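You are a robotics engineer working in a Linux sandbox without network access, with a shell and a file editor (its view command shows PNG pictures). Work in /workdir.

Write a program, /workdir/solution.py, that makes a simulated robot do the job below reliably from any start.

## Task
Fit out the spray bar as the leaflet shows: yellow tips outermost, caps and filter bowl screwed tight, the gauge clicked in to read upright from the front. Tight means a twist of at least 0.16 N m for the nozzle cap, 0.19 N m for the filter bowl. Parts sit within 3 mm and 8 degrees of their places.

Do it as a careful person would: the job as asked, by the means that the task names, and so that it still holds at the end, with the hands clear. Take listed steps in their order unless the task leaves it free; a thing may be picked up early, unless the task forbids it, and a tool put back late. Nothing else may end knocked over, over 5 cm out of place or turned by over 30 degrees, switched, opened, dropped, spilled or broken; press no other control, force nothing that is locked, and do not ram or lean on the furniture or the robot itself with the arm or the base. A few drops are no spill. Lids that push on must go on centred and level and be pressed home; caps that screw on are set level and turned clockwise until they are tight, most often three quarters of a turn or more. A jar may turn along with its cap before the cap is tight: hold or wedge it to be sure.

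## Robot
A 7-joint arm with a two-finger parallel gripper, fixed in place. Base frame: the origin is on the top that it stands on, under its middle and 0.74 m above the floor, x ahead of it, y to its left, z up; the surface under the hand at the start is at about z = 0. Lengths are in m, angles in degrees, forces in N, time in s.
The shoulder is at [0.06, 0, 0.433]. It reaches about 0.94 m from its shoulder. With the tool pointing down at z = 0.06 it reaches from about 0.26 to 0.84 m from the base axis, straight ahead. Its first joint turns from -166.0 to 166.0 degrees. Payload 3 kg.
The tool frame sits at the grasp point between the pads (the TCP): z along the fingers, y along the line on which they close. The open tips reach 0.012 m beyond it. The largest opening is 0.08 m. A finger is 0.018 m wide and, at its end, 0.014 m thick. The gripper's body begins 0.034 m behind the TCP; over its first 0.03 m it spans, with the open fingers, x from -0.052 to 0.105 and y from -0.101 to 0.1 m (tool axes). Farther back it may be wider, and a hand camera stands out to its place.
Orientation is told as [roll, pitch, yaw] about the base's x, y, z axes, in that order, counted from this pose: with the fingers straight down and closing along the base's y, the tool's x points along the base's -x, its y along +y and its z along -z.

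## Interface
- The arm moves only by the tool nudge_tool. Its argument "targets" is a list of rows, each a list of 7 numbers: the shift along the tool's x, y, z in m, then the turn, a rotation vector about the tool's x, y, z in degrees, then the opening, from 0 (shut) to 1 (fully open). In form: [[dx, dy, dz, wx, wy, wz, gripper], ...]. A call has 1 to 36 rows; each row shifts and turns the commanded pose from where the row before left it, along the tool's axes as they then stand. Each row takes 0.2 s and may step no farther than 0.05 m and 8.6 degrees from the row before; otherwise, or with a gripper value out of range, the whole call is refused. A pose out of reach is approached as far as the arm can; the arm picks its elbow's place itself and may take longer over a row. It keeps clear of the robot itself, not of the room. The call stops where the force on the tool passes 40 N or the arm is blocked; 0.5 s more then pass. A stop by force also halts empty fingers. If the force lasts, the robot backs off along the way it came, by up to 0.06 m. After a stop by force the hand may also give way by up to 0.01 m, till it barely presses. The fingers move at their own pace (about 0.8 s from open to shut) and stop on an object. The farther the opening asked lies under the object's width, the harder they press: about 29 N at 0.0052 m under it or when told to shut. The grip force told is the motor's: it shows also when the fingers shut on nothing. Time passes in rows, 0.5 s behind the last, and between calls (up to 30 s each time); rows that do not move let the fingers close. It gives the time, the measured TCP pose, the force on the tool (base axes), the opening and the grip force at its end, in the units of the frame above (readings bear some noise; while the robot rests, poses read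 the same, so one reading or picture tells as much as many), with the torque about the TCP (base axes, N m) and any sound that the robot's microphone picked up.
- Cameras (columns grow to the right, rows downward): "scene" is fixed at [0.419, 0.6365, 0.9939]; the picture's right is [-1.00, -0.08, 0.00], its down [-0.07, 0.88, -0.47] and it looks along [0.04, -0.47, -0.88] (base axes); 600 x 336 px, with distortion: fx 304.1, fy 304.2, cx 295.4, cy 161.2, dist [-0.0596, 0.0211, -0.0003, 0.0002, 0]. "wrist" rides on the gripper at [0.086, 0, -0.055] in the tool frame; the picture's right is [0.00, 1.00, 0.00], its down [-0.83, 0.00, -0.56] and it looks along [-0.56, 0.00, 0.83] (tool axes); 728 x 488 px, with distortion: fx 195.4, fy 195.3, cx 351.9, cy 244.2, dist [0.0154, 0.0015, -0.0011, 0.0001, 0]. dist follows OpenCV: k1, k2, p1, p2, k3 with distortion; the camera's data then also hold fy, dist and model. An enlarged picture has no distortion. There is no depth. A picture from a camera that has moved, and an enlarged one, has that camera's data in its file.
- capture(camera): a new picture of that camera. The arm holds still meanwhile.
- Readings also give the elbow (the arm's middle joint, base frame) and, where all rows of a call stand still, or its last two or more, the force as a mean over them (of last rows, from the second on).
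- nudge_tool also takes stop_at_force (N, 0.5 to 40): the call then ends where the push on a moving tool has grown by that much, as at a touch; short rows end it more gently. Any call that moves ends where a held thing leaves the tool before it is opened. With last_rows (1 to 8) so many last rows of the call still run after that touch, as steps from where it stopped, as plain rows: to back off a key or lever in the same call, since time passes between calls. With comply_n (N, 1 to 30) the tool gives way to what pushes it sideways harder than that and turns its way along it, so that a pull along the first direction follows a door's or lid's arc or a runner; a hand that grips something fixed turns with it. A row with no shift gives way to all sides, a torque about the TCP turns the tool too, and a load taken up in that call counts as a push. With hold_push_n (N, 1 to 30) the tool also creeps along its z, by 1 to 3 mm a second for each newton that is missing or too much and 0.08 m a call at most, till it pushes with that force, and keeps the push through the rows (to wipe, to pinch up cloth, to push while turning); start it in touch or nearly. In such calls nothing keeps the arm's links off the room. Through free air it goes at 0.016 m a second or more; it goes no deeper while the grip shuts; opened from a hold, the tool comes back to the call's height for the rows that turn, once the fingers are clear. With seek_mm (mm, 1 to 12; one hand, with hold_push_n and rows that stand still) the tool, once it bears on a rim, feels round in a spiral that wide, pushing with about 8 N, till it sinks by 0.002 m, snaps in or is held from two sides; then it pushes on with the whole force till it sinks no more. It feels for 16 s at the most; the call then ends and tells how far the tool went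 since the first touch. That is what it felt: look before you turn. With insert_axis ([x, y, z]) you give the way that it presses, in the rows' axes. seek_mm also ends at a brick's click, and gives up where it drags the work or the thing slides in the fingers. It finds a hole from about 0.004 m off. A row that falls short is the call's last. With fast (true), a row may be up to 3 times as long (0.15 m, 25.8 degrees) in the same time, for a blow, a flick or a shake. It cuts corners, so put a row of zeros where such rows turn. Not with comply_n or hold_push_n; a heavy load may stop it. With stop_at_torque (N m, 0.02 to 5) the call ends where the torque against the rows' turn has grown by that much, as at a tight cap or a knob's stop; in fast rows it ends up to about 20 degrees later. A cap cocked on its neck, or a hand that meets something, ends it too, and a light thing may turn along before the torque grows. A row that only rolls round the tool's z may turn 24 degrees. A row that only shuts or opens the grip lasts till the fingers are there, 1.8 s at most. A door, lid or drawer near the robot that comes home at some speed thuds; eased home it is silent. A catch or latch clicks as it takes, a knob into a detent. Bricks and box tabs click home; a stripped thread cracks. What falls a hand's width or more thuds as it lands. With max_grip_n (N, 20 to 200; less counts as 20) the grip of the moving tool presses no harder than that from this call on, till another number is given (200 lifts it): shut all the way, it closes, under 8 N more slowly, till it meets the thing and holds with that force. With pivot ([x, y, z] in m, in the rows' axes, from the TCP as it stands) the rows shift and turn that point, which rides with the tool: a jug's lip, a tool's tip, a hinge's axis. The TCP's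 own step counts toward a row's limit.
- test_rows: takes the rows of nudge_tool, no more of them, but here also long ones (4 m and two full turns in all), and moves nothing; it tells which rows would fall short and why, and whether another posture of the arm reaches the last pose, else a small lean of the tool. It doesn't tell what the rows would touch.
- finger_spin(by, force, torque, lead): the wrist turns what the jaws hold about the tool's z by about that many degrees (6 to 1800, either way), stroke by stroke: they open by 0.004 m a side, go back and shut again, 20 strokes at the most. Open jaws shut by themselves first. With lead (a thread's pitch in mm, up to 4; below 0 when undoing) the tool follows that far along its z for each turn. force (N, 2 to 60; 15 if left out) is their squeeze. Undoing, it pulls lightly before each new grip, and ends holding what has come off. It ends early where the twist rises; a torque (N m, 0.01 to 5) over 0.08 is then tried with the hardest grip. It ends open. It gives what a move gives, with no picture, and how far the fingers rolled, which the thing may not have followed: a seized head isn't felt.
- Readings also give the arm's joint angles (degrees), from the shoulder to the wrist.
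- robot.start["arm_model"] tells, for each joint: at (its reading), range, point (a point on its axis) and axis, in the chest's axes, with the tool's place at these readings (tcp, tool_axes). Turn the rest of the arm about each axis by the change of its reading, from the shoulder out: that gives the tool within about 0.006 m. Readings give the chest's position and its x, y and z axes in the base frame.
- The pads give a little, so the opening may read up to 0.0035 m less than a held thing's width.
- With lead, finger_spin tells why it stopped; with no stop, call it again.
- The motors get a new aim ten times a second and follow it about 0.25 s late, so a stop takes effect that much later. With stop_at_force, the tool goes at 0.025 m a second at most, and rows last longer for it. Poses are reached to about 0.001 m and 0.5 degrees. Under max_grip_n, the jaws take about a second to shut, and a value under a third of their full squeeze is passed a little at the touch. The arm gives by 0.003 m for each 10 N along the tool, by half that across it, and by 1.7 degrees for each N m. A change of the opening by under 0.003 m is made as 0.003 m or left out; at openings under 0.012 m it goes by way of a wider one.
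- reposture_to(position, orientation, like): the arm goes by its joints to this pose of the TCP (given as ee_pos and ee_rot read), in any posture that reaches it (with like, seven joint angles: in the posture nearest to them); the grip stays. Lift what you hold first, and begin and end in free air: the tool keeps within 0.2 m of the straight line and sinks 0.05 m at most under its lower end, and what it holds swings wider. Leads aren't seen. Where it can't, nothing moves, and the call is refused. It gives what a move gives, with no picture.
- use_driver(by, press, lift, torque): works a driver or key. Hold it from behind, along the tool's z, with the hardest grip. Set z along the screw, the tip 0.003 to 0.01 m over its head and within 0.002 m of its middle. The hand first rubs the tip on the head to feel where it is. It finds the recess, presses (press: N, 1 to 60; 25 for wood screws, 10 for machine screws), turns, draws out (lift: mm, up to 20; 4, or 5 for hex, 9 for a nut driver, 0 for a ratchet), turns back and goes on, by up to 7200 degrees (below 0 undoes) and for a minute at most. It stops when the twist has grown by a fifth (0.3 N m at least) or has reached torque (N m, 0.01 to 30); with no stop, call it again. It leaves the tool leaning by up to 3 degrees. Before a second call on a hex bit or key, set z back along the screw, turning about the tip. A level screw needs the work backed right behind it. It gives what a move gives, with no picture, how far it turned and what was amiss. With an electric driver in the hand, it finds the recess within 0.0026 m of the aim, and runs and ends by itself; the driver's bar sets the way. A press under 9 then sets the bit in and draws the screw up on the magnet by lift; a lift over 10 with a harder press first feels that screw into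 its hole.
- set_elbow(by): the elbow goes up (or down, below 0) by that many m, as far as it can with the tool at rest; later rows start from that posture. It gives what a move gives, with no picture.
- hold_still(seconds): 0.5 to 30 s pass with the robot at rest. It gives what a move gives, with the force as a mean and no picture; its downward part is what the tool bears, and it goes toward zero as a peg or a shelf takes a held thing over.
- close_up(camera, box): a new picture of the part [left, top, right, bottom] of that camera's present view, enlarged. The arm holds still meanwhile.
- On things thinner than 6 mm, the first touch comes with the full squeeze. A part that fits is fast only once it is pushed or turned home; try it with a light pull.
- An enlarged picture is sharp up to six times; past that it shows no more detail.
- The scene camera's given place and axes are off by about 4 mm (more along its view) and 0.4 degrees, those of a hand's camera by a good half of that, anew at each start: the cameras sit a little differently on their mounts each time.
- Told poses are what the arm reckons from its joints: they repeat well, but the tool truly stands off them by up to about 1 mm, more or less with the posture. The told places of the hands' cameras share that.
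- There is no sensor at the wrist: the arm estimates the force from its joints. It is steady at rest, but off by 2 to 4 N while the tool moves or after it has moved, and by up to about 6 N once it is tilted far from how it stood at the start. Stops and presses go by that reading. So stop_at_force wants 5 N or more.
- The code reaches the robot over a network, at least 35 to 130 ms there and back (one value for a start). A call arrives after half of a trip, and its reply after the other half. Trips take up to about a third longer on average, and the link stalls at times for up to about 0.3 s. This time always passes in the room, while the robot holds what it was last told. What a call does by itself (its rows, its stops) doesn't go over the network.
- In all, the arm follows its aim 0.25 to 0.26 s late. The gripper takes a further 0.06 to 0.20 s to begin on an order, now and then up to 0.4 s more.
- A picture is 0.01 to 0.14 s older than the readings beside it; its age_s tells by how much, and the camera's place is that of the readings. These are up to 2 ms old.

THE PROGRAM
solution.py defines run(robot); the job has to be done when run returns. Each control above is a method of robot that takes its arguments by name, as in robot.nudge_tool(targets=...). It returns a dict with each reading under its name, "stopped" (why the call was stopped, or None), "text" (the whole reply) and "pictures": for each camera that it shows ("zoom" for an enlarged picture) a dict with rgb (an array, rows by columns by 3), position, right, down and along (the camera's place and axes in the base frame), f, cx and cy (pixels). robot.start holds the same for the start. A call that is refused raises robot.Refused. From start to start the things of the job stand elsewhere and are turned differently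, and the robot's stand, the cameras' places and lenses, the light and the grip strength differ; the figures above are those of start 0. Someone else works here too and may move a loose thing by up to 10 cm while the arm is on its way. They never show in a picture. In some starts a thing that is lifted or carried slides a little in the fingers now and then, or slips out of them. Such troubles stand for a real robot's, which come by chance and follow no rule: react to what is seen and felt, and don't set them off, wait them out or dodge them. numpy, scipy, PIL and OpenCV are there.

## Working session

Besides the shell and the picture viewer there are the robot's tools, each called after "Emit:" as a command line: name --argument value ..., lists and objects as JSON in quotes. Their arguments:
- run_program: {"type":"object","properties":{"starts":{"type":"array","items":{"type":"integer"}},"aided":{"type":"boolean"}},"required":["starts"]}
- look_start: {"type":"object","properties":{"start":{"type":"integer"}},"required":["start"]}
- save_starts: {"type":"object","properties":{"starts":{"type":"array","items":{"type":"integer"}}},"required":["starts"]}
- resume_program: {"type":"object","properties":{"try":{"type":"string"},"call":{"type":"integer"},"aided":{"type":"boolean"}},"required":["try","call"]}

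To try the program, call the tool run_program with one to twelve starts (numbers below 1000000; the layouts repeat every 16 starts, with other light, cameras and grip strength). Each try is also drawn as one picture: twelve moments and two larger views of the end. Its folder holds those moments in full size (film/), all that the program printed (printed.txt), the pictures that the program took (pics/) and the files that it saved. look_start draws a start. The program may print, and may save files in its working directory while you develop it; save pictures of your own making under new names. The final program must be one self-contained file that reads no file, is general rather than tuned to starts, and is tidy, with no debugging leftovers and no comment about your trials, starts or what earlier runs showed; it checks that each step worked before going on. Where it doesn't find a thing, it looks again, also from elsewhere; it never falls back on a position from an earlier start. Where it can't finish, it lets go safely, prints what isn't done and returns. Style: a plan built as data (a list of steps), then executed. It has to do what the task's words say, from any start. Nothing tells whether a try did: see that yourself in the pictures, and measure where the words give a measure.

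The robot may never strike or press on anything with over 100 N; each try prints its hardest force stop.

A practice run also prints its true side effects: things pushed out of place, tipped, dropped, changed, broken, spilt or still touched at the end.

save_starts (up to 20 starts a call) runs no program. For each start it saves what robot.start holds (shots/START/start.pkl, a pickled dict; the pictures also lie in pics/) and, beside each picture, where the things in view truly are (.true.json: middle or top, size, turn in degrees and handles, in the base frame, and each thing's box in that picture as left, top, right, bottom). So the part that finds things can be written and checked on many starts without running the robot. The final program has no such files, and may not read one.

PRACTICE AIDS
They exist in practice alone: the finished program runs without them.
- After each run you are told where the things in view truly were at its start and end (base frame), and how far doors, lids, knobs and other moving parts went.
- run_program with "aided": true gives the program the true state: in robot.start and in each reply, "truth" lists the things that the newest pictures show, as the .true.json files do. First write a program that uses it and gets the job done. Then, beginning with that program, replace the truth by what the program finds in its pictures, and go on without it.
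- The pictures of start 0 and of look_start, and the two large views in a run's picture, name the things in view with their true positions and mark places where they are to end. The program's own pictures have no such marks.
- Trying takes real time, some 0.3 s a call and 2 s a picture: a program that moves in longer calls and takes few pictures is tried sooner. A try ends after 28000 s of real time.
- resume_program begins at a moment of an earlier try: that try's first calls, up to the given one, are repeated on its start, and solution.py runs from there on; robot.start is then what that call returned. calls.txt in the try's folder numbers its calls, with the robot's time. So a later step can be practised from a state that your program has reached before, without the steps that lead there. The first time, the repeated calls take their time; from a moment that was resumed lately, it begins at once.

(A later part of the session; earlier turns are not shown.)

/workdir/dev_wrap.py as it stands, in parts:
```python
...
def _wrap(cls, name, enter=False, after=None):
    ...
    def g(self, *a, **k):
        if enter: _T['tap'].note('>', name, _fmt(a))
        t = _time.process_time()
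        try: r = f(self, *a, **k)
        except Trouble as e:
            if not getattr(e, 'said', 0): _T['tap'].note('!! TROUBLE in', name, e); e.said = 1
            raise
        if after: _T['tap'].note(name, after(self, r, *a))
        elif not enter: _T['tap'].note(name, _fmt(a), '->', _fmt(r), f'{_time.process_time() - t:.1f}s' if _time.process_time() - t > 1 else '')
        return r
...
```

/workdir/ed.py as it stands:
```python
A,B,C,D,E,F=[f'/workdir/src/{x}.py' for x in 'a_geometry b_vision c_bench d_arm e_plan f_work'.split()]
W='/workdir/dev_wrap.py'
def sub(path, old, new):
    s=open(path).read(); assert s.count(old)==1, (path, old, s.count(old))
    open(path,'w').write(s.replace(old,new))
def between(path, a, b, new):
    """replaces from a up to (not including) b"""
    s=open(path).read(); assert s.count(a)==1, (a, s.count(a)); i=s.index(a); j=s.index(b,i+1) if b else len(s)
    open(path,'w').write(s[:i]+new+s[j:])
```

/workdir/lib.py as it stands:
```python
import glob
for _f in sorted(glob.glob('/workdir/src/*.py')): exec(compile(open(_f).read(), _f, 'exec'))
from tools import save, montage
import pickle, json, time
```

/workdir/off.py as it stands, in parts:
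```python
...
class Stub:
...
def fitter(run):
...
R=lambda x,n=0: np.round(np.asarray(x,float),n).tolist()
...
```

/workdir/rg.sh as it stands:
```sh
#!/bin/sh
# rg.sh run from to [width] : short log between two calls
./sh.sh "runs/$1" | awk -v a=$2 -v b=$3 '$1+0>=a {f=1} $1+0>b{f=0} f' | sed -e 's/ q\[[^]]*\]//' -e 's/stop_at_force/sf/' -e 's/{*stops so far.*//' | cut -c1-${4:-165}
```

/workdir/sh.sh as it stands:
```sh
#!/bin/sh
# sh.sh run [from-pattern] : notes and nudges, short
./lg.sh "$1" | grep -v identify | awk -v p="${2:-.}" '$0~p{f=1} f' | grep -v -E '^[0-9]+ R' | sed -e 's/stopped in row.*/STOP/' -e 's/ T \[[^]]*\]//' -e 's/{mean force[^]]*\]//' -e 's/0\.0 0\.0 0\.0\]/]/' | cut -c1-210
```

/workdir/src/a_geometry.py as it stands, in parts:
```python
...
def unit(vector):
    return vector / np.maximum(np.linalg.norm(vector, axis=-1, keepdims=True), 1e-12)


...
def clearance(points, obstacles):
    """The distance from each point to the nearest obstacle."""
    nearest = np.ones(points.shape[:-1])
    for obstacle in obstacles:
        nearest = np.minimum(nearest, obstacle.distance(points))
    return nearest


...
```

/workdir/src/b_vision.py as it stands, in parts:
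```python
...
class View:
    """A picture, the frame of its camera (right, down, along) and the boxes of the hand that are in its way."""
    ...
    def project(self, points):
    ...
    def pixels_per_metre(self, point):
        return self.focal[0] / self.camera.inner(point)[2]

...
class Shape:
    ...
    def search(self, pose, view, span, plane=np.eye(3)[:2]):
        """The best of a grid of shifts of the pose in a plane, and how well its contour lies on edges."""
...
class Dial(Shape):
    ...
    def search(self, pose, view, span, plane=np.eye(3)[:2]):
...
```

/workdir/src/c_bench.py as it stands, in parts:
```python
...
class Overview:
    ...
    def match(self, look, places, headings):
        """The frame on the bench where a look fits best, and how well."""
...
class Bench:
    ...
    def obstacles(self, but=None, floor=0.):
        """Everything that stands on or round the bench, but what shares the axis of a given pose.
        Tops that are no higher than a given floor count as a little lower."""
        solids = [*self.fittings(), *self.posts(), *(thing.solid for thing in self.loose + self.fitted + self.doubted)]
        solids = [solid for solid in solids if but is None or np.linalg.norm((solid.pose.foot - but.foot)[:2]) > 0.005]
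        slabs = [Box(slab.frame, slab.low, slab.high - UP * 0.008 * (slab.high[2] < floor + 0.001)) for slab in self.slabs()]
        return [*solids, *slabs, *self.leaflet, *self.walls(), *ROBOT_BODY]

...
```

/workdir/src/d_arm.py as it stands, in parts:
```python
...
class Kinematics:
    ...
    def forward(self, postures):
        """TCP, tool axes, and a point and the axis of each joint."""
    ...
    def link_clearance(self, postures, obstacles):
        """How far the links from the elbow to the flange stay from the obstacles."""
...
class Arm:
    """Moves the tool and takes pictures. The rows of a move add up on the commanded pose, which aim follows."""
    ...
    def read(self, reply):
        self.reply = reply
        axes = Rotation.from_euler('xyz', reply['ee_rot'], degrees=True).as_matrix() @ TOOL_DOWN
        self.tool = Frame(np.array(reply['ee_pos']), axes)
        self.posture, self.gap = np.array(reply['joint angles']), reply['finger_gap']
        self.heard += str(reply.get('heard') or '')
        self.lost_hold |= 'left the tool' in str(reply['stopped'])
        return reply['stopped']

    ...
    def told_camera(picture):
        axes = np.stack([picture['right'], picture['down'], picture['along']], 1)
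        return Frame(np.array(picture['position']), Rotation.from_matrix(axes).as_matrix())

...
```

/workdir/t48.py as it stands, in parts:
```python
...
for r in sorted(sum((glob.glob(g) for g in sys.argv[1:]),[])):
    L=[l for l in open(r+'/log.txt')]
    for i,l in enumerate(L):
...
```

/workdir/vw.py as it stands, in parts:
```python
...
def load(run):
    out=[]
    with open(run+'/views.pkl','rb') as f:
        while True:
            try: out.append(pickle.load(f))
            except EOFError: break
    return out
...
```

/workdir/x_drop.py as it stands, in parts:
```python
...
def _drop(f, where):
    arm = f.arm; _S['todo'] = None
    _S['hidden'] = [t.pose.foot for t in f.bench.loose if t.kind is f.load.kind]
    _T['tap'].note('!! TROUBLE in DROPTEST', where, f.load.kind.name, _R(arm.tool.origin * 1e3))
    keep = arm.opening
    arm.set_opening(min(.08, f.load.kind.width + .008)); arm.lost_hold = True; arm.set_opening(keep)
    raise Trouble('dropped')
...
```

```bash
cd /workdir && cat > tr.sh <<'E'
#!/bin/sh
# tr.sh runs/X... : troubles per run, per step
python3 - "$@" <<'P'
import sys,re
for r in sys.argv[1:]:
    out=[];n='';step=None;cur={}
    def flush():
        if cur and list(cur)!=['sd']: out.append(f"  {step}: "+'; '.join(f"{v[0]} {k}"+(f" x{v[1]}" if v[1]>1 else '') for k,v in cur.items()))
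        cur.clear()
    for l in open(r+'/log.txt'):
        m=re.match(r'(\d+) ',l); n=m.group(1) if m else n; k=None
        m=re.search(r'> fit \((.*)\)',l)
        if m: flush(); step=m.group(1)
        if '!! TROUBLE' in l:
            k=re.sub(r'\bthe |\(.*','',l.split('TROUBLE in ')[1].strip())[:48]
            if k.endswith(' dropped'): k=None
            elif k.startswith('DROPTEST'): k='TEST '+k.split()[1]
        elif '> set_down' in l: k='sd'
        elif re.search('> (press_home|lift_off)',l): k=l.split()[2]
        elif 'left the tool' in l and re.match(r'\d+ ',l): k='DROP '+l.split()[1][:5]
        if k: cur.setdefault(k,[n,0])[1]+=1
    flush(); print('==',r[5:],(open(r+'/printed.txt').read().strip().split('\n') or [''])[-1][:100]); print('\n'.join(out)) if out else 0
P
E
cat > t50.py <<'E'
import re,glob,sys,numpy as np
for r in sorted(glob.glob('runs/0[2-4]*')):
    try: L=open(r+'/log.txt').read().split('\n')
    except: continue
    step='';prev=None;grip=None;phase=''
    for i,l in enumerate(L):
        m=re.search(r'> fit \((.*)\)',l)
        if m: step=m.group(1)
        m=re.search(r'> (take|put|lower|lift_off) ',l)
        if m: phase=m.group(1)
        m=re.match(r'(\d+) (\w+) .*?-> ([\d.]+) \[(.*?)\]',l)
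        if not m: continue
        p=np.array(eval(m.group(4)))*1e3; t=float(m.group(3))
        g=re.search(r'gap (\S+) (\S+)',l)
        if g and phase=='take' and float(g.group(2))>2 and (prev is None or prev[2]<=2): grip=(p,t)
        if 'left the tool' in l and 'g 19.5' not in l and grip:
            print(r[5:].replace('_start',':'),m.group(1),step[:12],phase,m.group(2)[:5],'t+%.0f'%(t-grip[1]),'from grip',np.round(prev[0]-grip[0]).astype(int),'->',np.round(p-grip[0]).astype(int))
        prev=(p,t,float(g.group(2)) if g else 0)
E
python t50.py
```

```text
020:0 246 filter bowl  take nudge t+2 from grip [0 0 2] -> [ 0  0 71]
027:1 376 strainer por lower repos t+6 from grip [-18  45  74] -> [-16  44 180]
028:1 510 blue tip por put repos t+7 from grip [ -2 -11  72] -> [ 130 -130  118]
033:2 155  take nudge t+2 from grip [0 0 0] -> [ 77 -12  58]
034:10 756 filter bowl  take nudge t+3 from grip [0 0 4] -> [ 0  0 58]
034:2 530 yellow tip p take nudge t+4 from grip [ 0  0 23] -> [35 -6 65]
034:4 330 strainer por lower nudge t+12 from grip [ 307 -328   72] -> [ 294 -322   46]
043:106 745 filter bowl  take nudge t+3 from grip [0 0 4] -> [-1  0 59]
044:114 564 yellow tip p put repos t+9 from grip [171 256 120] -> [ 70 421 110]
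045:117 701 strainer por put repos t+13 from grip [ 94  31 154] -> [  84 -116  116]
045:117 1713 strainer por put repos t+8 from grip [-1 -1 68] -> [-17  -7  93]
045:117 2923 filter bowl  take nudge t+3 from grip [0 0 3] -> [ 0  0 57]
045:117 3103 gauge couple lower repos t+8 from grip [ 0  1 81] -> [-8 80 70]
```

```bash
cd /workdir && ./rg.sh 043_start106 733 748 175 | grep -v "notice\|search\|choose\|way_to"; ./rg.sh 045_start117 2912 2926 175 | grep -v "notice\|search\|choose\|way_to"; ./rg.sh 034_start10 750 757 175 | grep -v "notice\|search\|choose\|way_to"
```

```text
737 n {1 [3.1 -9.3 -1.9 1.2 -0.0 1.9] g 57.8} -> 1331.1 [0.4971 -0.134 0.084] [0.1 -32.2 162.9] F [-2.1 0.1 -0.2] gap 0.058 0.2    
738 n {6 [28.9 0.0 46.3 ] g 57.8 sf: 10} -> 1333.9 [0.4976 -0.1339 0.029] [0.1 -32.2 163.0] F [-0.4 0.4 0.9] gap 0.058 0.1    
739 n {1 [2.1 0.0 3.4 ] g 57.8 sf: 10} -> 1334.7 [0.4976 -0.1339 0.0245] [0.1 -32.2 163.0] F [-1.0 0.9 0.6] gap 0.058 0.1    
  # locate SpaleP[457.4 -121.9 24.1]ax[0.954 -0.296 -0.049]->(P[456.2 -122.3 23.7]ax[0.957 -0.287 -0.041] 0.462) TRUE bowl d[-0.4 2.1 0.5] tilt 93 yaw 47.0
742 n {1 [0.0 0.0 0.0 ] g 0.0} -> 1337.4 [0.4977 -0.134 0.0247] [0.1 -32.2 162.6] F [-0.7 1.1 0.2] gap 0.0419 28.8   } 
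743 n {1 [-2.1 0.0 -3.4 ] g 0.0 sf: 18} -> 1338.2 [0.4976 -0.1339 0.0289] [0.1 -32.2 162.6] F [-1.7 1.3 -0.8] gap 0.0419 28.5    
744 n {1 [0.0 0.0 0.0 ] g 0.0} -> 1339.0 [0.4976 -0.1339 0.0289] [0.1 -32.2 162.6] F [-1.7 1.4 -0.8] gap 0.0419 28.2   } 
745 n {3 [-28.9 0.0 -46.3 ] g 0.0} -> 1340.2 [0.4968 -0.134 0.0836] [0.1 -31.9 162.6] F [-1.9 1.3 -0.3] gap 0.0154 0.1 STOP
746 n {1 [0.4 0.2 -0.4 0.0 -0.1 -0.1] g 0.0} -> 1340.9 [0.497 -0.1339 0.0834] [0.1 -32.0 162.6] F [-1.8 1.3 -0.1] gap 0.0 22.5    
  # !! TROUBLE in measure_load the filter bowl slipped out of the fingers
  # > recover ()
2915 n {1 [3.1 -3.3 -2.7 0.3 -0.0 0.6] g 57.8} -> 3961.0 [0.4491 0.2303 0.0847] [0.2 -28.0 29.4] F [1.1 0.9 3.7] gap 0.0578 0.1   {hardest press of base trunk or arm so far: 4
2916 n {6 [25.6 0.0 48.2 ] g 57.8 sf: 10} -> 3963.8 [0.449 0.2299 0.0305] [0.2 -28.0 29.4] F [1.1 -1.2 1.9] gap 0.0578 0.0   {hardest press of base trunk or arm so far: 41 N 
2917 n {1 [1.9 0.0 3.5 ] g 57.8 sf: 10} -> 3964.6 [0.4489 0.23 0.0264] [0.2 -28.0 29.4] F [1.2 -1.1 1.6] gap 0.0578 0.1   {hardest press of base trunk or arm so far: 41 N 
  # locate SpaleP[485.5 250.4 24.9]ax[-0.871 -0.489 -0.043]->(P[486.4 251.5 22.5]ax[-0.869 -0.495 -0.009] 0.59) TRUE bowl d[1.1 0.6 0.7] tilt 93 yaw 123.0
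2920 n {1 [0.0 0.0 0.0 ] g 0.0} -> 3967.5 [0.4488 0.23 0.0264] [0.2 -28.0 29.4] F [1.2 -1.0 1.7] gap 0.0411 27.6    hardest press of base trunk or arm so far: 41 N 
2921 n {1 [-1.4 0.0 -2.7 ] g 0.0 sf: 18} -> 3968.3 [0.4487 0.2297 0.0295] [0.1 -28.0 29.4] F [-0.4 -1.6 -0.2] gap 0.0411 28.0   {hardest press of base trunk or arm so far: 41 
2922 n {1 [0.0 0.0 0.0 ] g 0.0} -> 3969.1 [0.4487 0.2298 0.0294] [0.2 -28.0 29.4] F [-0.3 -1.6 -0.2] gap 0.0411 27.8    hardest press of base trunk or arm so far: 41 N 
2923 n {3 [-25.6 0.0 -48.2 ] g 0.0} -> 3970.5 [0.449 0.2299 0.0837] [0.2 -28.0 29.4] F [-0.2 -0.5 3.5] gap 0.0258 0.1 STOP
2924 n {1 [-0.3 -0.0 0.0 0.3 -0.0 0.1] g 0.0} -> 3971.3 [0.449 0.2298 0.0836] [0.2 -28.0 29.4] F [-0.3 -0.5 3.5] gap 0.0 21.6   {hardest press of base trunk or arm so far: 41 
  # !! TROUBLE in measure_load the filter bowl slipped out of the fingers
  # > recover ()
752 n {1 [-0.1 -0.3 0.8 -0.1 0.0 0.1] g 57.8 sf: 10} -> 1301.8 [0.4708 -0.1463 0.0246] [-0.2 52.0 -21.6] F [1.4 0.9 -1.1] gap 0.058 0.0    
753 n {1 [0.0 0.0 0.0 ] g 0.0} -> 1303.8 [0.4705 -0.1464 0.0246] [-0.2 52.0 -21.5] F [1.9 2.7 -1.4] gap 0.0421 34.8   } 
754 n {1 [3.0 0.0 -2.4 ] g 0.0 sf: 18} -> 1304.6 [0.4703 -0.1463 0.0288] [-0.2 51.9 -21.5] F [2.6 1.3 -2.5] gap 0.0421 34.8    
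755 n {1 [0.0 0.0 0.0 ] g 0.0} -> 1305.3 [0.4702 -0.1463 0.0287] [-0.2 52.0 -21.5] F [2.6 1.3 -2.5] gap 0.0421 34.7   } 
756 n {3 [42.5 0.0 -33.2 ] g 0.0} -> 1306.6 [0.4703 -0.1464 0.0828] [-0.2 51.7 -21.5] F [0.7 1.7 -3.0] gap 0.0168 0.0 STOP
757 n {1 [0.3 -0.0 0.2 -0.1 0.3 -0.0] g 0.0} -> 1307.3 [0.4704 -0.1464 0.0828] [-0.2 51.8 -21.5] F [0.5 1.8 -3.1] gap 0.0 27.6    
  # !! TROUBLE in measure_load the filter bowl slipped out of the fingers
  # > recover ()
```

```bash
cd /workdir && for r in runs/0[34]*; do l=$(grep -m1 -n "hardest press of base" $r/log.txt 2>/dev/null | cut -c1-14); [ -n "$l" ] && echo $r $l $(grep -o "hardest press of base[^]']*" $r/log.txt | uniq | tr '\n' '|' | cut -c1-200); done; n=$(grep -m1 "hardest press of base" runs/045_start117/log.txt | cut -d' ' -f1); grep -B7 -A1 -m1 "hardest press of base" runs/045_start117/log.txt | grep -v identify | cut -c1-330
```

```text
runs/045_start117 162:148 nudge_ hardest press of base, trunk or arm so far|
141 reposture_to {'position': [0.67, 0.112, 0.302], 'orientation': [-41.656, 15.786, 97.287], 'like': [62.406, 27.755, -47.763, 135.347, 14.428, -13.211, -93.332]} -> 201.6 [0.6705, 0.113, 0.3022] [-41.7, 15.9, 97.5] F [0.3, 1.0, 2.2] T [0.06, 0.08, -0.1] gap 0.0376 0.0    [63.4, 28.2, -50.1, 135.6, 7.3, -13.2, -86.9]
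142 reposture_to {'position': [0.565, -0.064, 0.086], 'orientation': [-6.785, 46.202, 114.354], 'like': [62.406, 67.51, -47.763, 138.694, 14.428, -13.211, -93.332]} -> 203.6 [0.5649, -0.0643, 0.0854] [-6.8, 46.2, 114.2] F [-0.7, 2.1, 1.8] T [-0.03, -0.17, 0.04] gap 0.0376 0.0    [63.0, 68.0, -49.8, 139.0, 6.2, -13.0, -85.6]
144 capture
  # notice 4 4 2 2 4 1 1 1
146 close_up
  # locate SredP[567.1, -38.9, 6.2]ax[-0.015, -0.985, 0.174]->(P[566.5, -37.1, 3.7]ax[-0.007, -0.982, 0.19] 0.981) TRUE strainer d[0.6, -0.7, 2.3] tilt 80 yaw -174.0
147 nudge_tool {'targets': '1 rows sum [-0.9, -0.3, -0.9, 0.0, 0.0, 0.0] g 38.0'} -> 207.1 [0.5645, -0.063, 0.0854] [-6.8, 46.2, 114.1] F [-0.7, 1.7, 1.5] T [0.1, -0.23, 0.01] gap 0.0376 0.0    
148 nudge_tool {'targets': '7 rows sum [-47.5, 5.4, 45.2, 0.0, 0.0, 0.0] g 38.0', 'stop_at_force': 10} -> 211.2 [0.5697, -0.062, 0.0398] [-7.3, 46.2, 113.7] F [-0.7, -0.3, 0.7] T [0.1, -0.2, 0.42] gap 0.0376 0.1 stopped in row 7: the arm was blocked (forearm on something outside); the commanded pose is now the measured one ['sto
149 nudge_tool {'targets': '3 rows sum [33.1, -4.0, -31.4, 0.0, 0.0, 0.0] g 38.0'} -> 212.5 [0.569, -0.0617, 0.0859] [-7.3, 46.2, 113.7] F [-1.5, -0.8, 2.0] T [0.26, -0.13, 0.2] gap 0.0376 0.0   {'hardest press of base, trunk or arm so far': '41 N', 'stops so far': 1} 
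```

```bash
cd /workdir && sed -n 1,72p src/d_arm.py | grep -n "" | sed -n 8,68p; grep -n "blocked" runs/045_start117/log.txt | grep -v TROUBLE | sed -e "s/{'targ.*-> //" -e "s/; the comm.*\] \[/ [/" | cut -c1-250; grep -l "blocked" runs/0[34]*/log.txt
```

```text
8:        model = start['arm_model']
9:        chest = Frame(np.array(start['chest position']), np.array(start['chest axes']).T)
10:        self.rest = np.array(model['at'])
11:        self.low, self.high = np.array(model['range']).T
12:        self.points, self.hinges = chest.outer(model['point']), unit(np.array(model['axis']) @ chest.axes.T)
13:        self.tool = chest @ Frame(np.array(model['tcp']), Rotation.from_matrix(np.array(model['tool_axes']).T).as_matrix())
14:        self.shoulder = self.points[1]
15:
16:    def forward(self, postures):
17:        """TCP, tool axes, and a point and the axis of each joint."""
18:        rotation, shift = np.tile(np.eye(3), (len(postures), 1, 1)), np.zeros((len(postures), 3))
19:        points, hinges = [], []
20:        for point, hinge, angle in zip(self.points, self.hinges, (postures - self.rest).T):
21:            points.append(rotation @ point + shift)
22:            hinges.append(rotation @ hinge)
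23:            rotation = rotation @ turn(angle[:, None] * hinge)
24:            shift = points[-1] - rotation @ point
25:        return rotation @ self.tool.origin + shift, rotation @ self.tool.axes, np.stack(points, 1), np.stack(hinges, 1)
26:
27:    def frames(self, postures):
28:        return list(map(Frame, *self.forward(postures)[:2]))
29:
30:    def inverse(self, origins, axes, postures, margin=3.):
31:        """Postures near the given ones that reach the poses, and which of them do."""
32:        for _ in range(30):
33:            tcp, now, points, hinges = self.forward(postures)
34:            twist = Rotation.from_matrix(axes @ now.transpose(0, 2, 1)).as_rotvec()
35:            error = np.hstack([origins - tcp, 0.3 * twist])
36:            slopes = np.concatenate([np.cross(hinges, tcp[:, None] - points), 0.3 * hinges], 2)
37:            for _ in range(2):
38:                normal = slopes.transpose(0, 2, 1) @ slopes + 2e-4 * np.eye(6)
39:                step = np.degrees(slopes @ np.linalg.solve(normal, error[..., None]))[..., 0]
40:                stuck = ((postures <= self.low + margin) & (step < 0)) | ((postures >= self.high - margin) & (step > 0))
41:                slopes = slopes * ~stuck[..., None]
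42:            step *= np.minimum(1, 20 / (np.abs(step).max(1, keepdims=True) + 1e-9))
43:            postures = np.clip(postures + step, self.low + margin, self.high - margin)
44:        return postures, np.linalg.norm(error, axis=1) < 3e-4
45:
46:    def seeds(self, origins, axes):
47:        """First guesses for each pose: the plain posture, and the wrist swung to either side."""
48:        azimuth = bearing(origins - self.shoulder)
49:        heading = bearing(axes[:, :, 1]) - 90
50:        guesses = []
51:        for swing in ((0, 0, 0, 0), (-28, 9, -95, 77), (28, -9, 95, -77), (25, -39, -55, 45), (-25, 39, 55, -45)):
52:            roll = (azimuth - heading + swing[3] + 225) % 360 - 225
53:            guesses.append(np.stack([azimuth + swing[0], 30 + 0 * roll, swing[1] + 0 * roll, 135 + 0 * roll,
54:                                     swing[2] + 0 * roll, 15 + 0 * roll, roll], 1))
55:        return np.clip(np.stack(guesses, 1), self.low, self.high)
56:
57:    def link_clearance(self, postures, obstacles):
58:        """How far the links from the elbow to the flange stay from the obstacles."""
59:        tcp, axes, points, _ = self.forward(postures)
60:        elbow, wrist, pointing = points[:, 3], points[:, 4], axes[:, :, 2]
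61:        balls = [(elbow + (wrist - elbow) * share, radius)
62:                 for share, radius in ((0, 0.09), (0.25, 0.08), (0.5, 0.08), (0.75, 0.085), (1, 0.075))]
63:        balls += [(tcp - pointing * back, radius) for back, radius in ((0.13, 0.047), (0.17, 0.05), (0.21, 0.055), (0.25, 0.05))]
64:        centres = np.stack([centre for centre, _ in balls], 1)
65:        return (clearance(centres, obstacles) - [radius for _, radius in balls]).min(1)
66:
67:
68:class Arm:
162:148 nudge_tool 211.2 [0.5697, -0.062, 0.0398] [-7.3, 46.2, 113.7] F [-0.7, -0.3, 0.7] T [0.1, -0.2, 0.42] gap 0.0376 0.1 stopped in row 7: the arm was blocked (forearm on something outside); the commanded pose is now the measured one ['stopped in
runs/045_start117/log.txt
```

```bash
cd /workdir && grep -E "^(148|13[0-4]|16[0-9]) nudge" runs/045_start117/log.txt | grep -i "stopped" | sed -e "s/{'targ.*-> //" -e "s/; the comm.*\] \[/ [/" | cut -c1-260; grep "^148 " runs/045_start117/log.txt | rev | cut -c1-70 | rev;  cat > t51.py <<'E'
from off import *
f=fitter('runs/045_start117'); b=f.bench; m=f.arm.model
import re
l=[l for l in open('runs/045_start117/log.txt') if l.startswith('148 ')][0]
q=np.array([eval(re.findall(r'\[[-0-9., ]*\]',l)[-1])]); print(q)
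tcp,axes,pts,h=m.forward(q); print('tcp',R(tcp*1e3),'joints',R(pts*1e3)); print('hinges',R(h,2))
for o in [b.top]+b.obstacles():
    c=m.link_clearance(q,[o])[0]
    if c<.04: print(round(c*1e3),type(o).__name__,R(o.pose.foot*1e3) if hasattr(o,'pose') else (R(o.frame.origin*1e3),R(o.high*1e3)))
E
python t51.py; ls runs/045_start117/film | head -3; grep -n "^148\|^147" runs/045_start117/calls.txt
```

```text
133 nudge_tool 158.4 [0.564, -0.0618, 0.0257] [9.9, 0.1, -66.9] F [-1.3, 0.7, 3.9] T [-0.05, -0.18, -0.03] gap 0.0377 0.0 stopped in row 7: the force on the tool changed by as much as was asked; the commanded pose now lies on the row's line, as far along as th
148 nudge_tool 211.2 [0.5697, -0.062, 0.0398] [-7.3, 46.2, 113.7] F [-0.7, -0.3, 0.7] T [0.1, -0.2, 0.42] gap 0.0376 0.1 stopped in row 7: the arm was blocked (forearm on something outside); the commanded pose is now the measured one ['stopped in row 7: the ar
164 nudge_tool 264.1 [0.5655, -0.0621, 0.0242] [8.6, -0.6, -64.7] F [-1.7, -0.2, 2.5] T [0.07, -0.26, -0.04] gap 0.0377 0.0 stopped in row 7: the force on the tool changed by as much as was asked; the commanded pose now lies on the row's line, as far along as 
[[ 0.1  -0.2   0.42]]
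00_0s.png
01_71s.png
02_211s.png
147:147 207.1 s nudge_tool
148:148 211.2 s nudge_tool
1470:1470 2024.7 s nudge_tool
1471:1471 2025.8 s hold_still
1472:1472 2025.9 s capture
1473:1473 2027.1 s hold_still
1474:1474 2027.2 s close_up
1475:1475 2028.9 s hold_still
1476:1476 2029.0 s close_up
1477:1477 2030.6 s hold_still
1478:1478 2030.8 s close_up
1479:1479 2032.7 s hold_still
1480:1480 2032.8 s close_up
1481:1481 2035.1 s reposture_to
1482:1482 2035.8 s nudge_tool
1483:1483 2037.0 s hold_still
1484:1484 2037.0 s capture
1485:1485 2038.3 s hold_still
1486:1486 2038.4 s close_up
1487:1487 2040.0 s hold_still
1488:1488 2040.0 s close_up
1489:1489 2042.2 s hold_stillbash: rev: command not found
bash: rev: command not found
Traceback (most recent call last):
  File "/workdir/t51.py", line 6, in <module>
    tcp,axes,pts,h=m.forward(q); print('tcp',R(tcp*1e3),'joints',R(pts*1e3)); print('hinges',R(h,2))
                   ~~~~~~~~~^^^
  File "/workdir/src/d_arm.py", line 20, in forward
    for point, hinge, angle in zip(self.points, self.hinges, (postures - self.rest).T):
                                                              ~~~~~~~~~^~~~~~~~~~~
ValueError: operands could not be broadcast together with shapes (1,3) (7,) 
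```

```bash
cd /workdir && sed -i "s/^q=np.array(\[eval.*$/q=np.array([[63.0, 68.0, -49.8, 139.0, 6.2, -13.0, -85.6]]); q,_=m.inverse(np.array([[0.5697, -0.062, 0.0398]]),(Rotation.from_euler('xyz',[-7.3, 46.2, 113.7],degrees=True).as_matrix()@TOOL_DOWN)[None],q); print(R(q))/" t51.py && python t51.py
```

```text
[[61.0, 75.0, -46.0, 133.0, 8.0, -14.0, -83.0]]
tcp [[570.0, -62.0, 40.0]] joints [[[60.0, 0.0, 433.0], [60.0, 0.0, 433.0], [209.0, 266.0, 516.0], [268.0, 250.0, 460.0], [413.0, 14.0, 183.0], [413.0, 14.0, 183.0], [529.0, -2.0, 108.0]]]
hinges [[[0.0, 0.0, 1.0], [-0.87, 0.49, 0.0], [0.47, 0.84, 0.26], [-0.51, 0.5, -0.7], [0.2, -0.72, -0.67], [-0.39, 0.57, -0.73], [0.4, -0.6, -0.69]]]
21 Cylinder [468.0, 43.0, 0.0]
34 Cylinder [422.0, -2.0, 0.0]
```

View /workdir/runs/045_start117/film/02_211s.png

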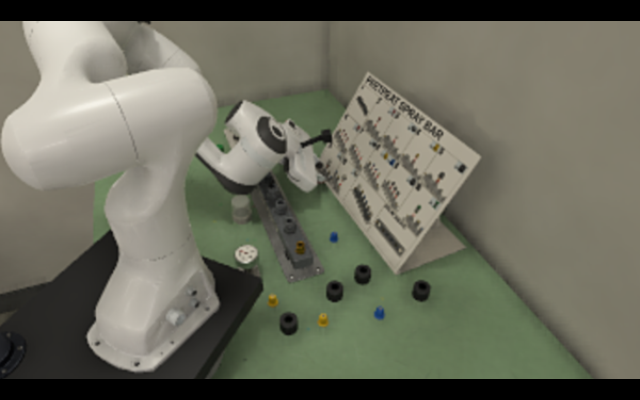

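```bash
cd /workdir && cat >> t51.py <<'E'
print([(t.kind.name,R(t.pose.foot*1e3)) for t in b.loose if np.linalg.norm(t.pose.foot[:2]-(.4,.05))<.2])
for s in (1,-1):
    c=pts[0,4]+s*.085*h[0,5]; print(s,R(c*1e3),clearance(c[None],[b.top]+b.obstacles()))
from lib import *
import json
# project forearm balls into the start's scene picture
d=pickle.load(open('shots/0/start.pkl','rb')); p=d['pictures']['scene']; v=View(p,Arm.told_camera(p)); m=Arm(Stub(d)).model
tcp,axes,pts,h=m.forward(np.array([d['joint angles']])); print(R(h[0,5],2), R(pts[0,4]*1e3))
img=cv2.resize(p['rgb'],None,fx=2,fy=2,interpolation=cv2.INTER_CUBIC)
for s,col in ((1,(255,0,0)),(-1,(0,0,255))):
    c=pts[0,4]+s*.085*h[0,5]; x,y=v.project(c)*2; cv2.circle(img,(int(x),int(y)),int(2*.06*v.pixels_per_metre(c)),col,1)
cv2.imwrite('v/a.png',img[...,::-1])
E
python t51.py | tail -4
```

```text
[('strainer', [477.0, -78.0, -1.0]), ('strainer', [467.0, 177.0, -1.0]), ('filter bowl', [360.0, 52.0, -0.0])]
1 [380.0, 62.0, 121.0] [0.05988534]
-1 [446.0, -34.0, 244.0] [0.17215732]
[0.17, 0.99, 0.0] [342.0, -49.0, 545.0]
```

View /workdir/v/a.png

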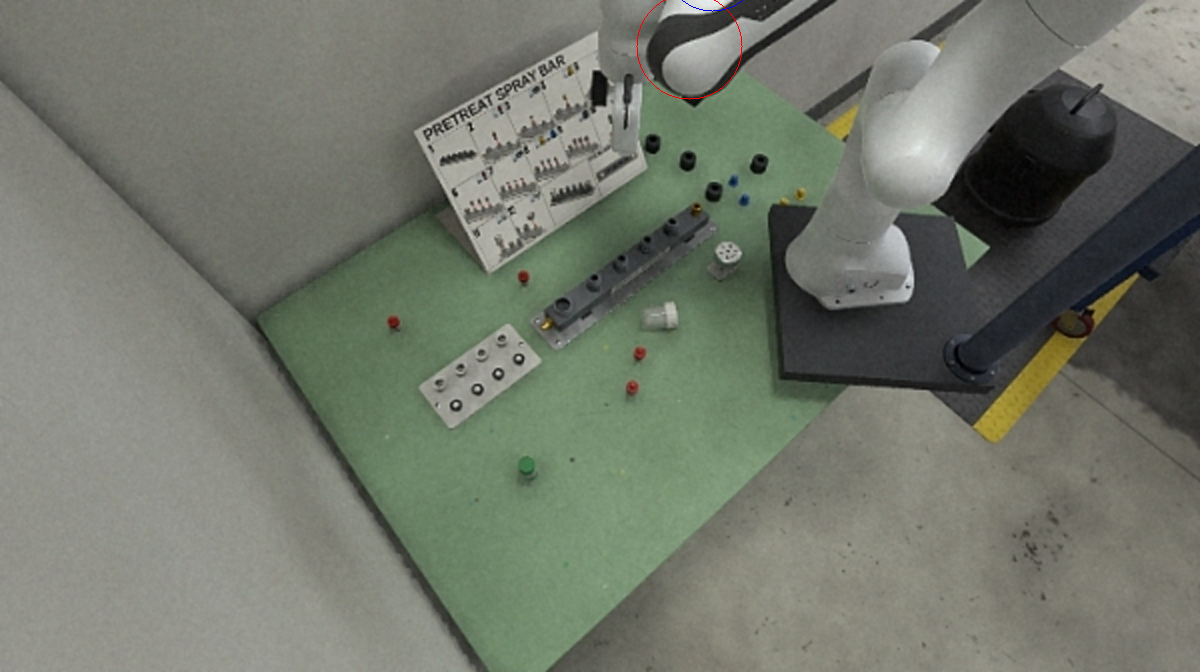

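```bash
cd /workdir && python - <<'E'
from ed import *
sub(D,"""        tcp, axes, points, _ = self.forward(postures)
        elbow, wrist""","""        tcp, axes, points, hinges = self.forward(postures)
        elbow, wrist""")
sub(D,"""        balls += [(tcp - pointing""","""        balls += [(wrist + hinges[:, 5] * 0.085, 0.063), (wrist + hinges[:, 5] * 0.075 - unit(wrist - elbow) * 0.09, 0.05)]
        balls += [(tcp - pointing""")
E
./rg.sh 045_start122 305 365 170 | grep "#" | grep -v "notice\|search\|way_to\|recover\|look_at" | cut -c1-170| head -22; python vw.py runs/045_start122 | tr ' ' '\n' | awk -F: '$1>280 && $1<350' | tr '\n' ' '
```

```text
  # !! TROUBLE in DROPTEST carry cap [335.8 -409.8 131.9]
  # !! TROUBLE in put dropped
  # > inspect (port 1)
  # locate SyellowP[512.7 -300.4 86.0]->(P[513.0 -300.8 87.2]ax[-0.01 0.011 1.0] 1) TRUE tip d[1.1 -0.3 -1.2] tilt 0 yaw -138.0
  # choose (cap port 1) -> (capP[420.4 -386.8 1.0] Way(at [420.4 -386.8 21.4] h60 l-0 hov[0.0 0.0 71.0] c0.22)) 1.3s
  # > take (capP[420.4 -386.8 1.0] Way(at [420.4 -386.8 21.4] h60 l-0 hov[0.0 0.0 71.0] c0.22))
  # locate SdarkP[420.4 -386.8 1.0]->(P[420.4 -386.8 0.7] 0.99) TRUE cap d[0.6 0.8 -0.7] tilt 180 yaw -15.0
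  # locate SdarkP[420.4 -386.8 0.7]->(P[420.5 -386.3 0.0] 0.88) TRUE cap d[0.5 0.3 -0.0] tilt 180 yaw -15.0
  # measure_load like 0.81 d[0.4 -0.1 -0.0] P[-0.8 0.0 20.7]ax[-0.002 -0.0 -1.0] lean 0.1 tilt 0.0 TRUE cap d[0.5 0.2 -0.4] tilt 180 yaw -15.0
  # > put (port 1 Way(at [512.3 -299.7 86.2] h300 l0 hov[0.0 0.0 58.0] c0.05))
  # measure_load like 1.00 d[-0.2 0.2 -0.3] P[-0.8 0.0 20.7]ax[-0.002 -0.0 -1.0] lean 0.1 tilt 0.1 TRUE cap d[-0.0 0.4 0.5] tilt 180 yaw -135.0
  # locate SredP[512.7 -300.4 50.0]->(P[513.7 -301.1 49.9] 0.865) TRUE strainer d[-0.7 1.1 2.1] tilt 0 yaw -5.0
  # push_down (F[513.3 -300.4 86.2] h300.0 7) -> 0.0244 
  # push_down (F[513.3 -300.4 86.2] h300.0 7) -> 0.0242 
  # !! TROUBLE in put the cap does not go into place
  # > put (port 1 Way(at [511.9 -300.4 86.2] h0 l0 hov[0.0 0.0 58.0] c0.07))
  # measure_load like 0.98 d[-0.1 -0.2 -0.1] P[-0.8 -0.0 20.7]ax[-0.002 -0.0 -1.0] lean 0.1 tilt 0.1 TRUE cap d[-0.0 0.2 0.6] tilt 180 yaw -75.0
  # locate SredP[512.7 -300.4 50.0]->(P[512.4 -300.2 50.1] 0.811) TRUE strainer d[-0.4 0.2 1.9] tilt 0 yaw 15.0
  # push_down (F[511.6 -300.2 86.2] h0.0 7) -> 0.0244 
  # push_down (F[511.6 -300.2 86.2] h0.0 7) -> 0.0242 
  # !! TROUBLE in put the cap does not go into place
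  # > set_down ()
285:look_clos 290:take 292:look_clos 297:look_clos 303:measure_l 312:look_at 317:look_clos 322:take 324:look_clos 329:look_clos 335:measure_l 339:measure_l 341:look_clos 
```

```bash
cd /workdir && python vw.py runs/045_start122 292 297 303 324 329 335 -g -n
```

```text
(no output)
```

View /workdir/v/a.png

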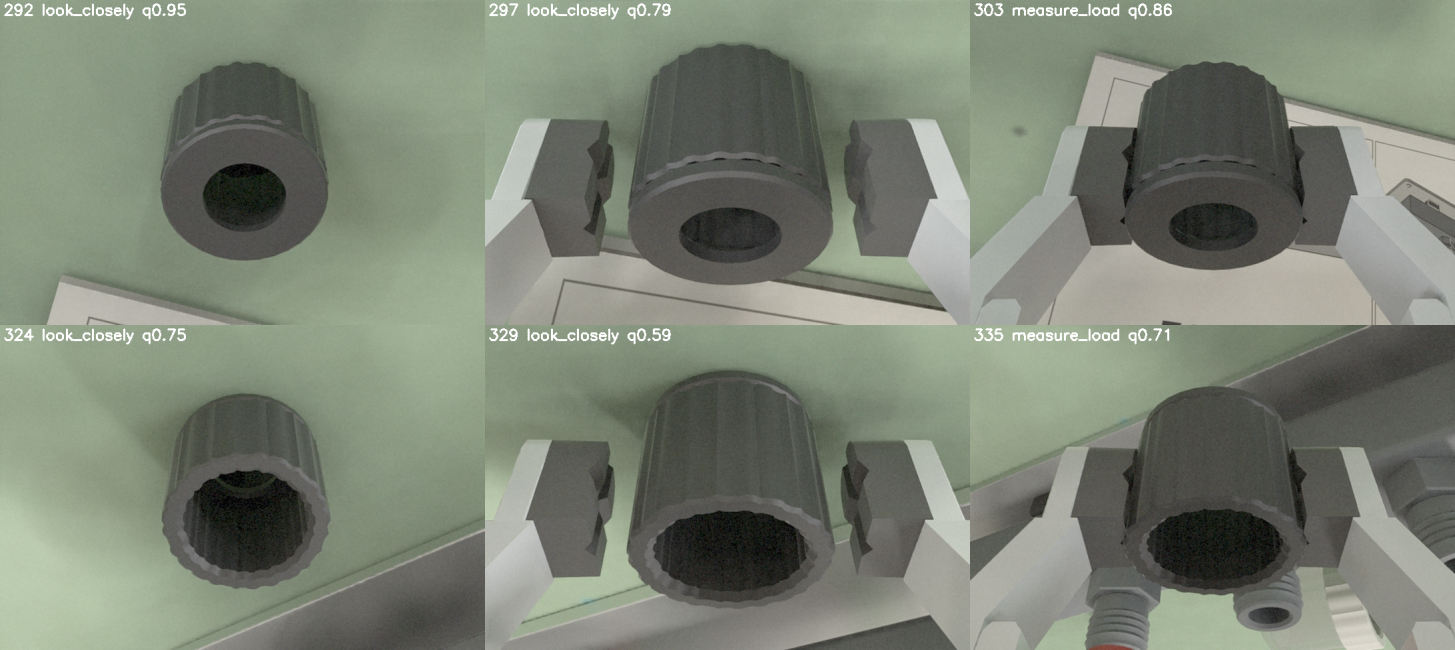

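```bash
cd /workdir && sed -n '/^    def contour/,/^def fit_mount/p' src/b_vision.py
```

```text
    def contour(self, pose, view):
        """The visible border of the coloured area: points, tangents and outward directions."""
        across = unit(np.cross(pose.axis, view.camera.origin - pose.foot + 1e-7))
        frame = Frame(pose.foot, np.stack([np.cross(across, pose.axis), across, pose.axis], 1))
        eye = frame.inner(view.camera.origin)
        pitch = (self.radius + self.height) / 50
        points, tangents = [], []
        for r, z in zip(self.r, self.z):
            angles = np.linspace(0, 2 * np.pi, int(2 * np.pi * r / pitch), endpoint=False)
            points.append(np.stack([r * np.cos(angles), r * np.sin(angles), z + 0 * angles], 1))
            tangents.append(np.stack([-np.sin(angles), np.cos(angles), 0 * angles], 1))
        for r0, z0, r1, z1 in zip(self.r, self.z, self.r[1:], self.z[1:]):
            cosine = 2 if z0 == z1 else (r0 + (r1 - r0) / (z1 - z0) * (eye[2] - z0)) / max(eye[0], 1e-9)
            if self.flanks and abs(cosine) < 1:
                shares = np.arange(0.5, abs(z1 - z0) / pitch)[:, None] * pitch / abs(z1 - z0)
                for side in (-1, 1):
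                    radial = np.array([cosine, side * np.sqrt(1 - cosine ** 2), 0])
                    a, b = radial * r0 + UP * z0, radial * r1 + UP * z1
                    points.append(a + (b - a) * shares)
                    tangents.append(unit(b - a) + 0 * shares)
        points, tangents = np.vstack(points), np.vstack(tangents)
        aside = unit(np.cross(tangents, points - eye))
        left, right = (self.looks_coloured(eye, points + side * 3e-5 * aside) for side in (-1, 1))
        keep = (left != right) & view.shows(frame.outer(points))
        outward = np.where(left[:, None], aside, -aside)
        return frame.outer(points[keep]), tangents[keep] @ frame.axes.T, outward[keep] @ frame.axes.T

    def search(self, pose, view, span, plane=np.eye(3)[:2]):
        """The best of a grid of shifts of the pose in a plane, and how well its contour lies on edges."""
        points, _, outward = (array[::2] for array in self.contour(pose, view))
        if len(points) < 8:
            return pose, 0.
        image, score = view.channel(self.channel), 0.
        while span > 0.0003:
            pitch = span / 6
            shifts = lattice(*[np.arange(-6, 7) * pitch] * 2) @ plane
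            aside = outward * max(0.8 * pitch, 1.2 / view.pixels_per_metre(pose.foot))
            inside, outside = (sample(image, view.project(points + shifts[:, None] + side * aside)) for side in (-1, 1))
            scores = np.clip((inside - outside) / (3 * self.contrast), -1, 1).mean(1)
            score, shift = scores.max(), shifts[scores.argmax()]
            pose, points, span = Pose(pose.foot + shift, pose.axis), points + shift, span / 4
        return pose, score

    def likeness(self, pose, view):
        """The share of the contour that has the colour inside it and not outside."""
        points, _, outward = self.contour(pose, view)
        if len(points) < 12:
            return 0.
        image, aside = view.channel(self.channel), outward * max(0.8 * MM, 1.5 / view.pixels_per_metre(pose.foot))
        inside, outside = (sample(image, view.project(points + side * aside)) for side in (-1, 1))
        return float(np.mean(inside - outside > 1.5 * self.contrast))

    def sight(self, pose, view, reach):
        """Points of the contour, each with the pixel where its edge shows, the edge's normal and its strength."""
        points, tangents, outward = self.contour(pose, view)
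        return points, *find_edges(view, view.channel(self.channel), points, tangents, outward, reach)

    def fit(self, pose, view, shift_doubt, turn_doubt=(0, 0, 0), axes=np.eye(3), expected=None, hinge=None):
        """Fits the contour to the edges of a view. The doubts (m and degrees, in the given axes) tell how far
        it may stray from the expected pose, turning about the height of the hinge. Gives the pose and
        the share of the contour that lies on edges."""
        expected, hinge = expected or pose, hinge or self.height / 2
        doubts = np.r_[shift_doubt, np.radians(turn_doubt), 0.4] + 1e-9
        swell, quality = 0., 0.
        for reach in (9, 6, 4, 3, 2.5, 2.5):
            points, edges, normals, strength = self.sight(pose, view, reach)
            if len(points) < 12:
                return pose, 0.
            hub, pixels = pose.at(hinge), view.project(points)
            strayed = np.r_[(hub - expected.at(hinge)) @ axes, np.cross(expected.axis, pose.axis) @ axes, swell]
            error = ((edges - pixels) * normals).sum(1) - swell
            moves = [axis + 0 * points for axis in axes.T] + [np.cross(axis, points - hub) for axis in axes.T]
            slopes = np.stack([((view.project(points + 1e-6 * move) - pixels) * normals).sum(1) / 1e-6
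                               for move in moves] + [np.ones(len(points))], 1)
            sharp = np.clip(strength / self.contrast - 0.5, 0, 1)
            weight = np.sqrt(sharp / (1 + (3 * error / reach) ** 2) * 50 / len(points))
            step = doubts * np.linalg.lstsq(np.vstack([np.eye(7), slopes * doubts * weight[:, None]]),
                                            np.r_[-strayed / doubts, error * weight], rcond=None)[0]
            axis = turn(np.degrees(axes @ step[3:6])) @ pose.axis
            pose = Pose(hub + axes @ step[:3] - axis * hinge, axis)
            swell, quality = swell + step[6], float(np.mean((np.abs(error) < 1.8) & (strength > self.contrast)))
        return pose, quality

    def locate(self, pose, view, span, turn_doubt=(0, 0, 0), height_doubt=0.0015):
        """The pose within a span of the given one that fits a view, and the likeness there."""
        pose, _ = self.fit(self.search(pose, view, span)[0], view, (0.003, 0.003, height_doubt), turn_doubt)
        return pose, self.likeness(pose, view)

    def follow(self, expected, view, play):
        """The pose of a part in the fingers, which may have slid down between them or turned about the pads."""
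        pads, axes = view.tool.outer(PAD_MIDDLE), tool_axes(bearing(view.tool.axes[:, 1]) - 90)
        hinge = (pads - expected.foot) @ expected.axis
        pose, quality = self.fit(expected, view, (0.0002, 0.0004, 0.0002), (0.3, 0.5, 0.3), axes)
        if self.likeness(pose, view) > 0.6 and np.linalg.norm((pose.foot - expected.foot) @ axes[:, ::2]) < play:
            return expected
        plane, doubts = axes.T[::2] * [[0.25], [1]], (0.0006, 0.0004, 0.003)
        starts = [self.search(Pose(pads + rotation @ (expected.foot - pads), rotation @ expected.axis), view, 0.01, plane)
                  for rotation in turn(np.arange(-40, 41, 5)[:, None] * axes[:, 1])]
        slid = self.fit(starts[len(starts) // 2][0], view, doubts, (0.3, 0.3, 0.3), axes, expected, hinge)
        turned = self.fit(max(starts, key=lambda start: start[1])[0], view, doubts, (0.3, 6, 0.3), axes, expected, hinge)
        unlikely = 0.15 + angle_between(turned[0].axis, expected.axis) / 100
        return (pose, slid[0], turned[0])[np.argmax([quality - 0.05, slid[1], turned[1] - unlikely])]


def disc(radius):
    return Shape('dark', [(0, 0, 0), (radius, 0, 1)])


class Band(Shape):
    """A ring that lies on a red flange as wide as itself, and is known by hiding the red there."""

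    def likeness(self, pose, view):
        toward = unit((view.camera.origin - pose.foot) * (1, 1, 0))
        near = pose.foot + turn(np.linspace(-50, 50, 15)[:, None] * UP) @ toward * self.radius
        ring, flange = (sample(view.channel('red'), view.project(near + UP * height)) for height in (0.0025, -0.004))
        return float(np.mean(flange - ring > 0.4))


class Dial(Shape):
    """The gauge. Its case is a mirror, so it is known by its white face with the hub, the needle and the ticks
    or, where that is turned away, by its brass stem."""
    FACE, HUB = Shape('light', [(0, 0, 0), (23.5, 0, 1)], 0.1), disc(2.25)
    TICK_ANGLES, TICK_RADII = -13. * np.arange(21), np.where(np.arange(21) % 5, 20., 19.35) * MM

    def shows_face(self, pose, view):
        return angle_between(pose.axis, view.camera.origin - pose.at(self.height)) < 68

    def on_face(self, pose, radii, angles):
        across = unit(np.cross(pose.axis, [0.48, 0.64, 0.6]))
        angles = np.radians(angles)[..., None]
        directions = across * np.cos(angles) + np.cross(pose.axis, across) * np.sin(angles)
        return pose.at(self.height) + np.asarray(radii)[..., None] * directions

    def ticks(self, pose, view):
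        """The angle of the scale's zero, and where each tick shows and how clearly."""
        spokes = self.on_face(pose, np.linspace(0.006, 0.015, 12), np.arange(360.)[:, None])
        zero = ndimage.gaussian_filter1d(sample(view.channel('red'), view.project(spokes)).mean(1), 3, mode='wrap').argmax()
        radii, sides = np.arange(17, 23.1, 0.15)[:, None] * MM, np.linspace(-6, 6, 33)
        dark = sample(view.channel('dark'), view.project(self.on_face(pose, radii, zero + self.TICK_ANGLES[:, None, None] + sides)))
        dark -= np.median(dark, 2, keepdims=True)
        strength = dark.max((1, 2))
        weight = np.maximum(dark - 0.4 * strength[:, None, None], 1e-9)
        radius, side = ((weight * value).sum((1, 2)) / weight.sum((1, 2)) for value in (radii, sides))
        points = self.on_face(pose, radius, zero + self.TICK_ANGLES + side)
        return zero + np.median(side), points, strength * ((weight > 1e-6).mean((1, 2)) < 0.2)

    def needle(self, pose, view):
        return self.on_face(pose, 1., self.ticks(pose, view)[0]) - pose.at(self.height)

    def sight(self, pose, view, reach):
        if not self.shows_face(pose, view):
            return super().sight(pose, view, reach)
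        zero, found, strength = self.ticks(pose, view)
        points = self.on_face(pose, self.TICK_RADII, zero + self.TICK_ANGLES)
        shown = np.repeat(np.flatnonzero(view.shows(points)), 4)
        normals = np.resize([[1., 0.], [0., 1.], [-1., 0.], [0., -1.]], (len(shown), 2))
        return points[shown], view.project(found[shown]), normals, strength[shown]

    def legibility(self, pose, view):
        """The share of the ticks that show where they should."""
        if not self.shows_face(pose, view):
            return 0.
        points, pixels, _, strength = self.sight(pose, view, 0)
        near = np.linalg.norm(view.project(points) - pixels, axis=1) < 0.8 * MM * view.pixels_per_metre(pose.foot)
        return float(np.mean(near & (strength > self.contrast))) if len(points) > 24 else 0.

    def likeness(self, pose, view):
        if not self.shows_face(pose, view):
            return super().likeness(pose, view)
        return max(self.legibility(pose, view), self.FACE.likeness(Pose(pose.at(self.height), pose.axis), view))

    def search(self, pose, view, span, plane=np.eye(3)[:2]):
        if not self.shows_face(pose, view):
            return super().search(pose, view, span, plane)
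        face, score = self.FACE.search(Pose(pose.at(self.height), pose.axis), view, span, plane)
        hub, _ = self.HUB.search(face, view, 0.004, plane)
        by_face, by_hub = (Pose(top.at(-self.height), pose.axis) for top in (face, hub))
        legibility = self.legibility(by_hub, view)
        return by_hub if legibility > 0.3 else by_face, (score + legibility) / 2

    def fit(self, pose, view, *doubts):
        fitted, quality = super().fit(pose, view, *doubts)
        return fitted if quality > 0.4 else pose, quality


def pad_edges():
    """Edges of the black pads of the open hand, in the tool frame: points, tangents and outward directions."""
    shares = np.linspace(0, 1, 14)[:, None]
    rows = []
    for side in (-1, 1):
        for a, b, outward in (((-9, 41, -5.35), (-9, 46, -5.35), (0, 0, -1)),
                              ((9, 42.5, 9.4), (9, 47.5, 9.4), (0, 0, 1)),
                              ((9, 49.3, -4), (9, 49.3, 7), (0, 1, 0))):
            a, b, outward = (np.array(vector) * (1, side, 1) for vector in (a, b, outward))
            rows.append(np.stack([(a + (b - a) * shares) * MM, unit(b - a) + 0 * shares, outward + 0 * shares]))
    return np.concatenate(rows, 1)


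def fit_mount(pictures, told):
```

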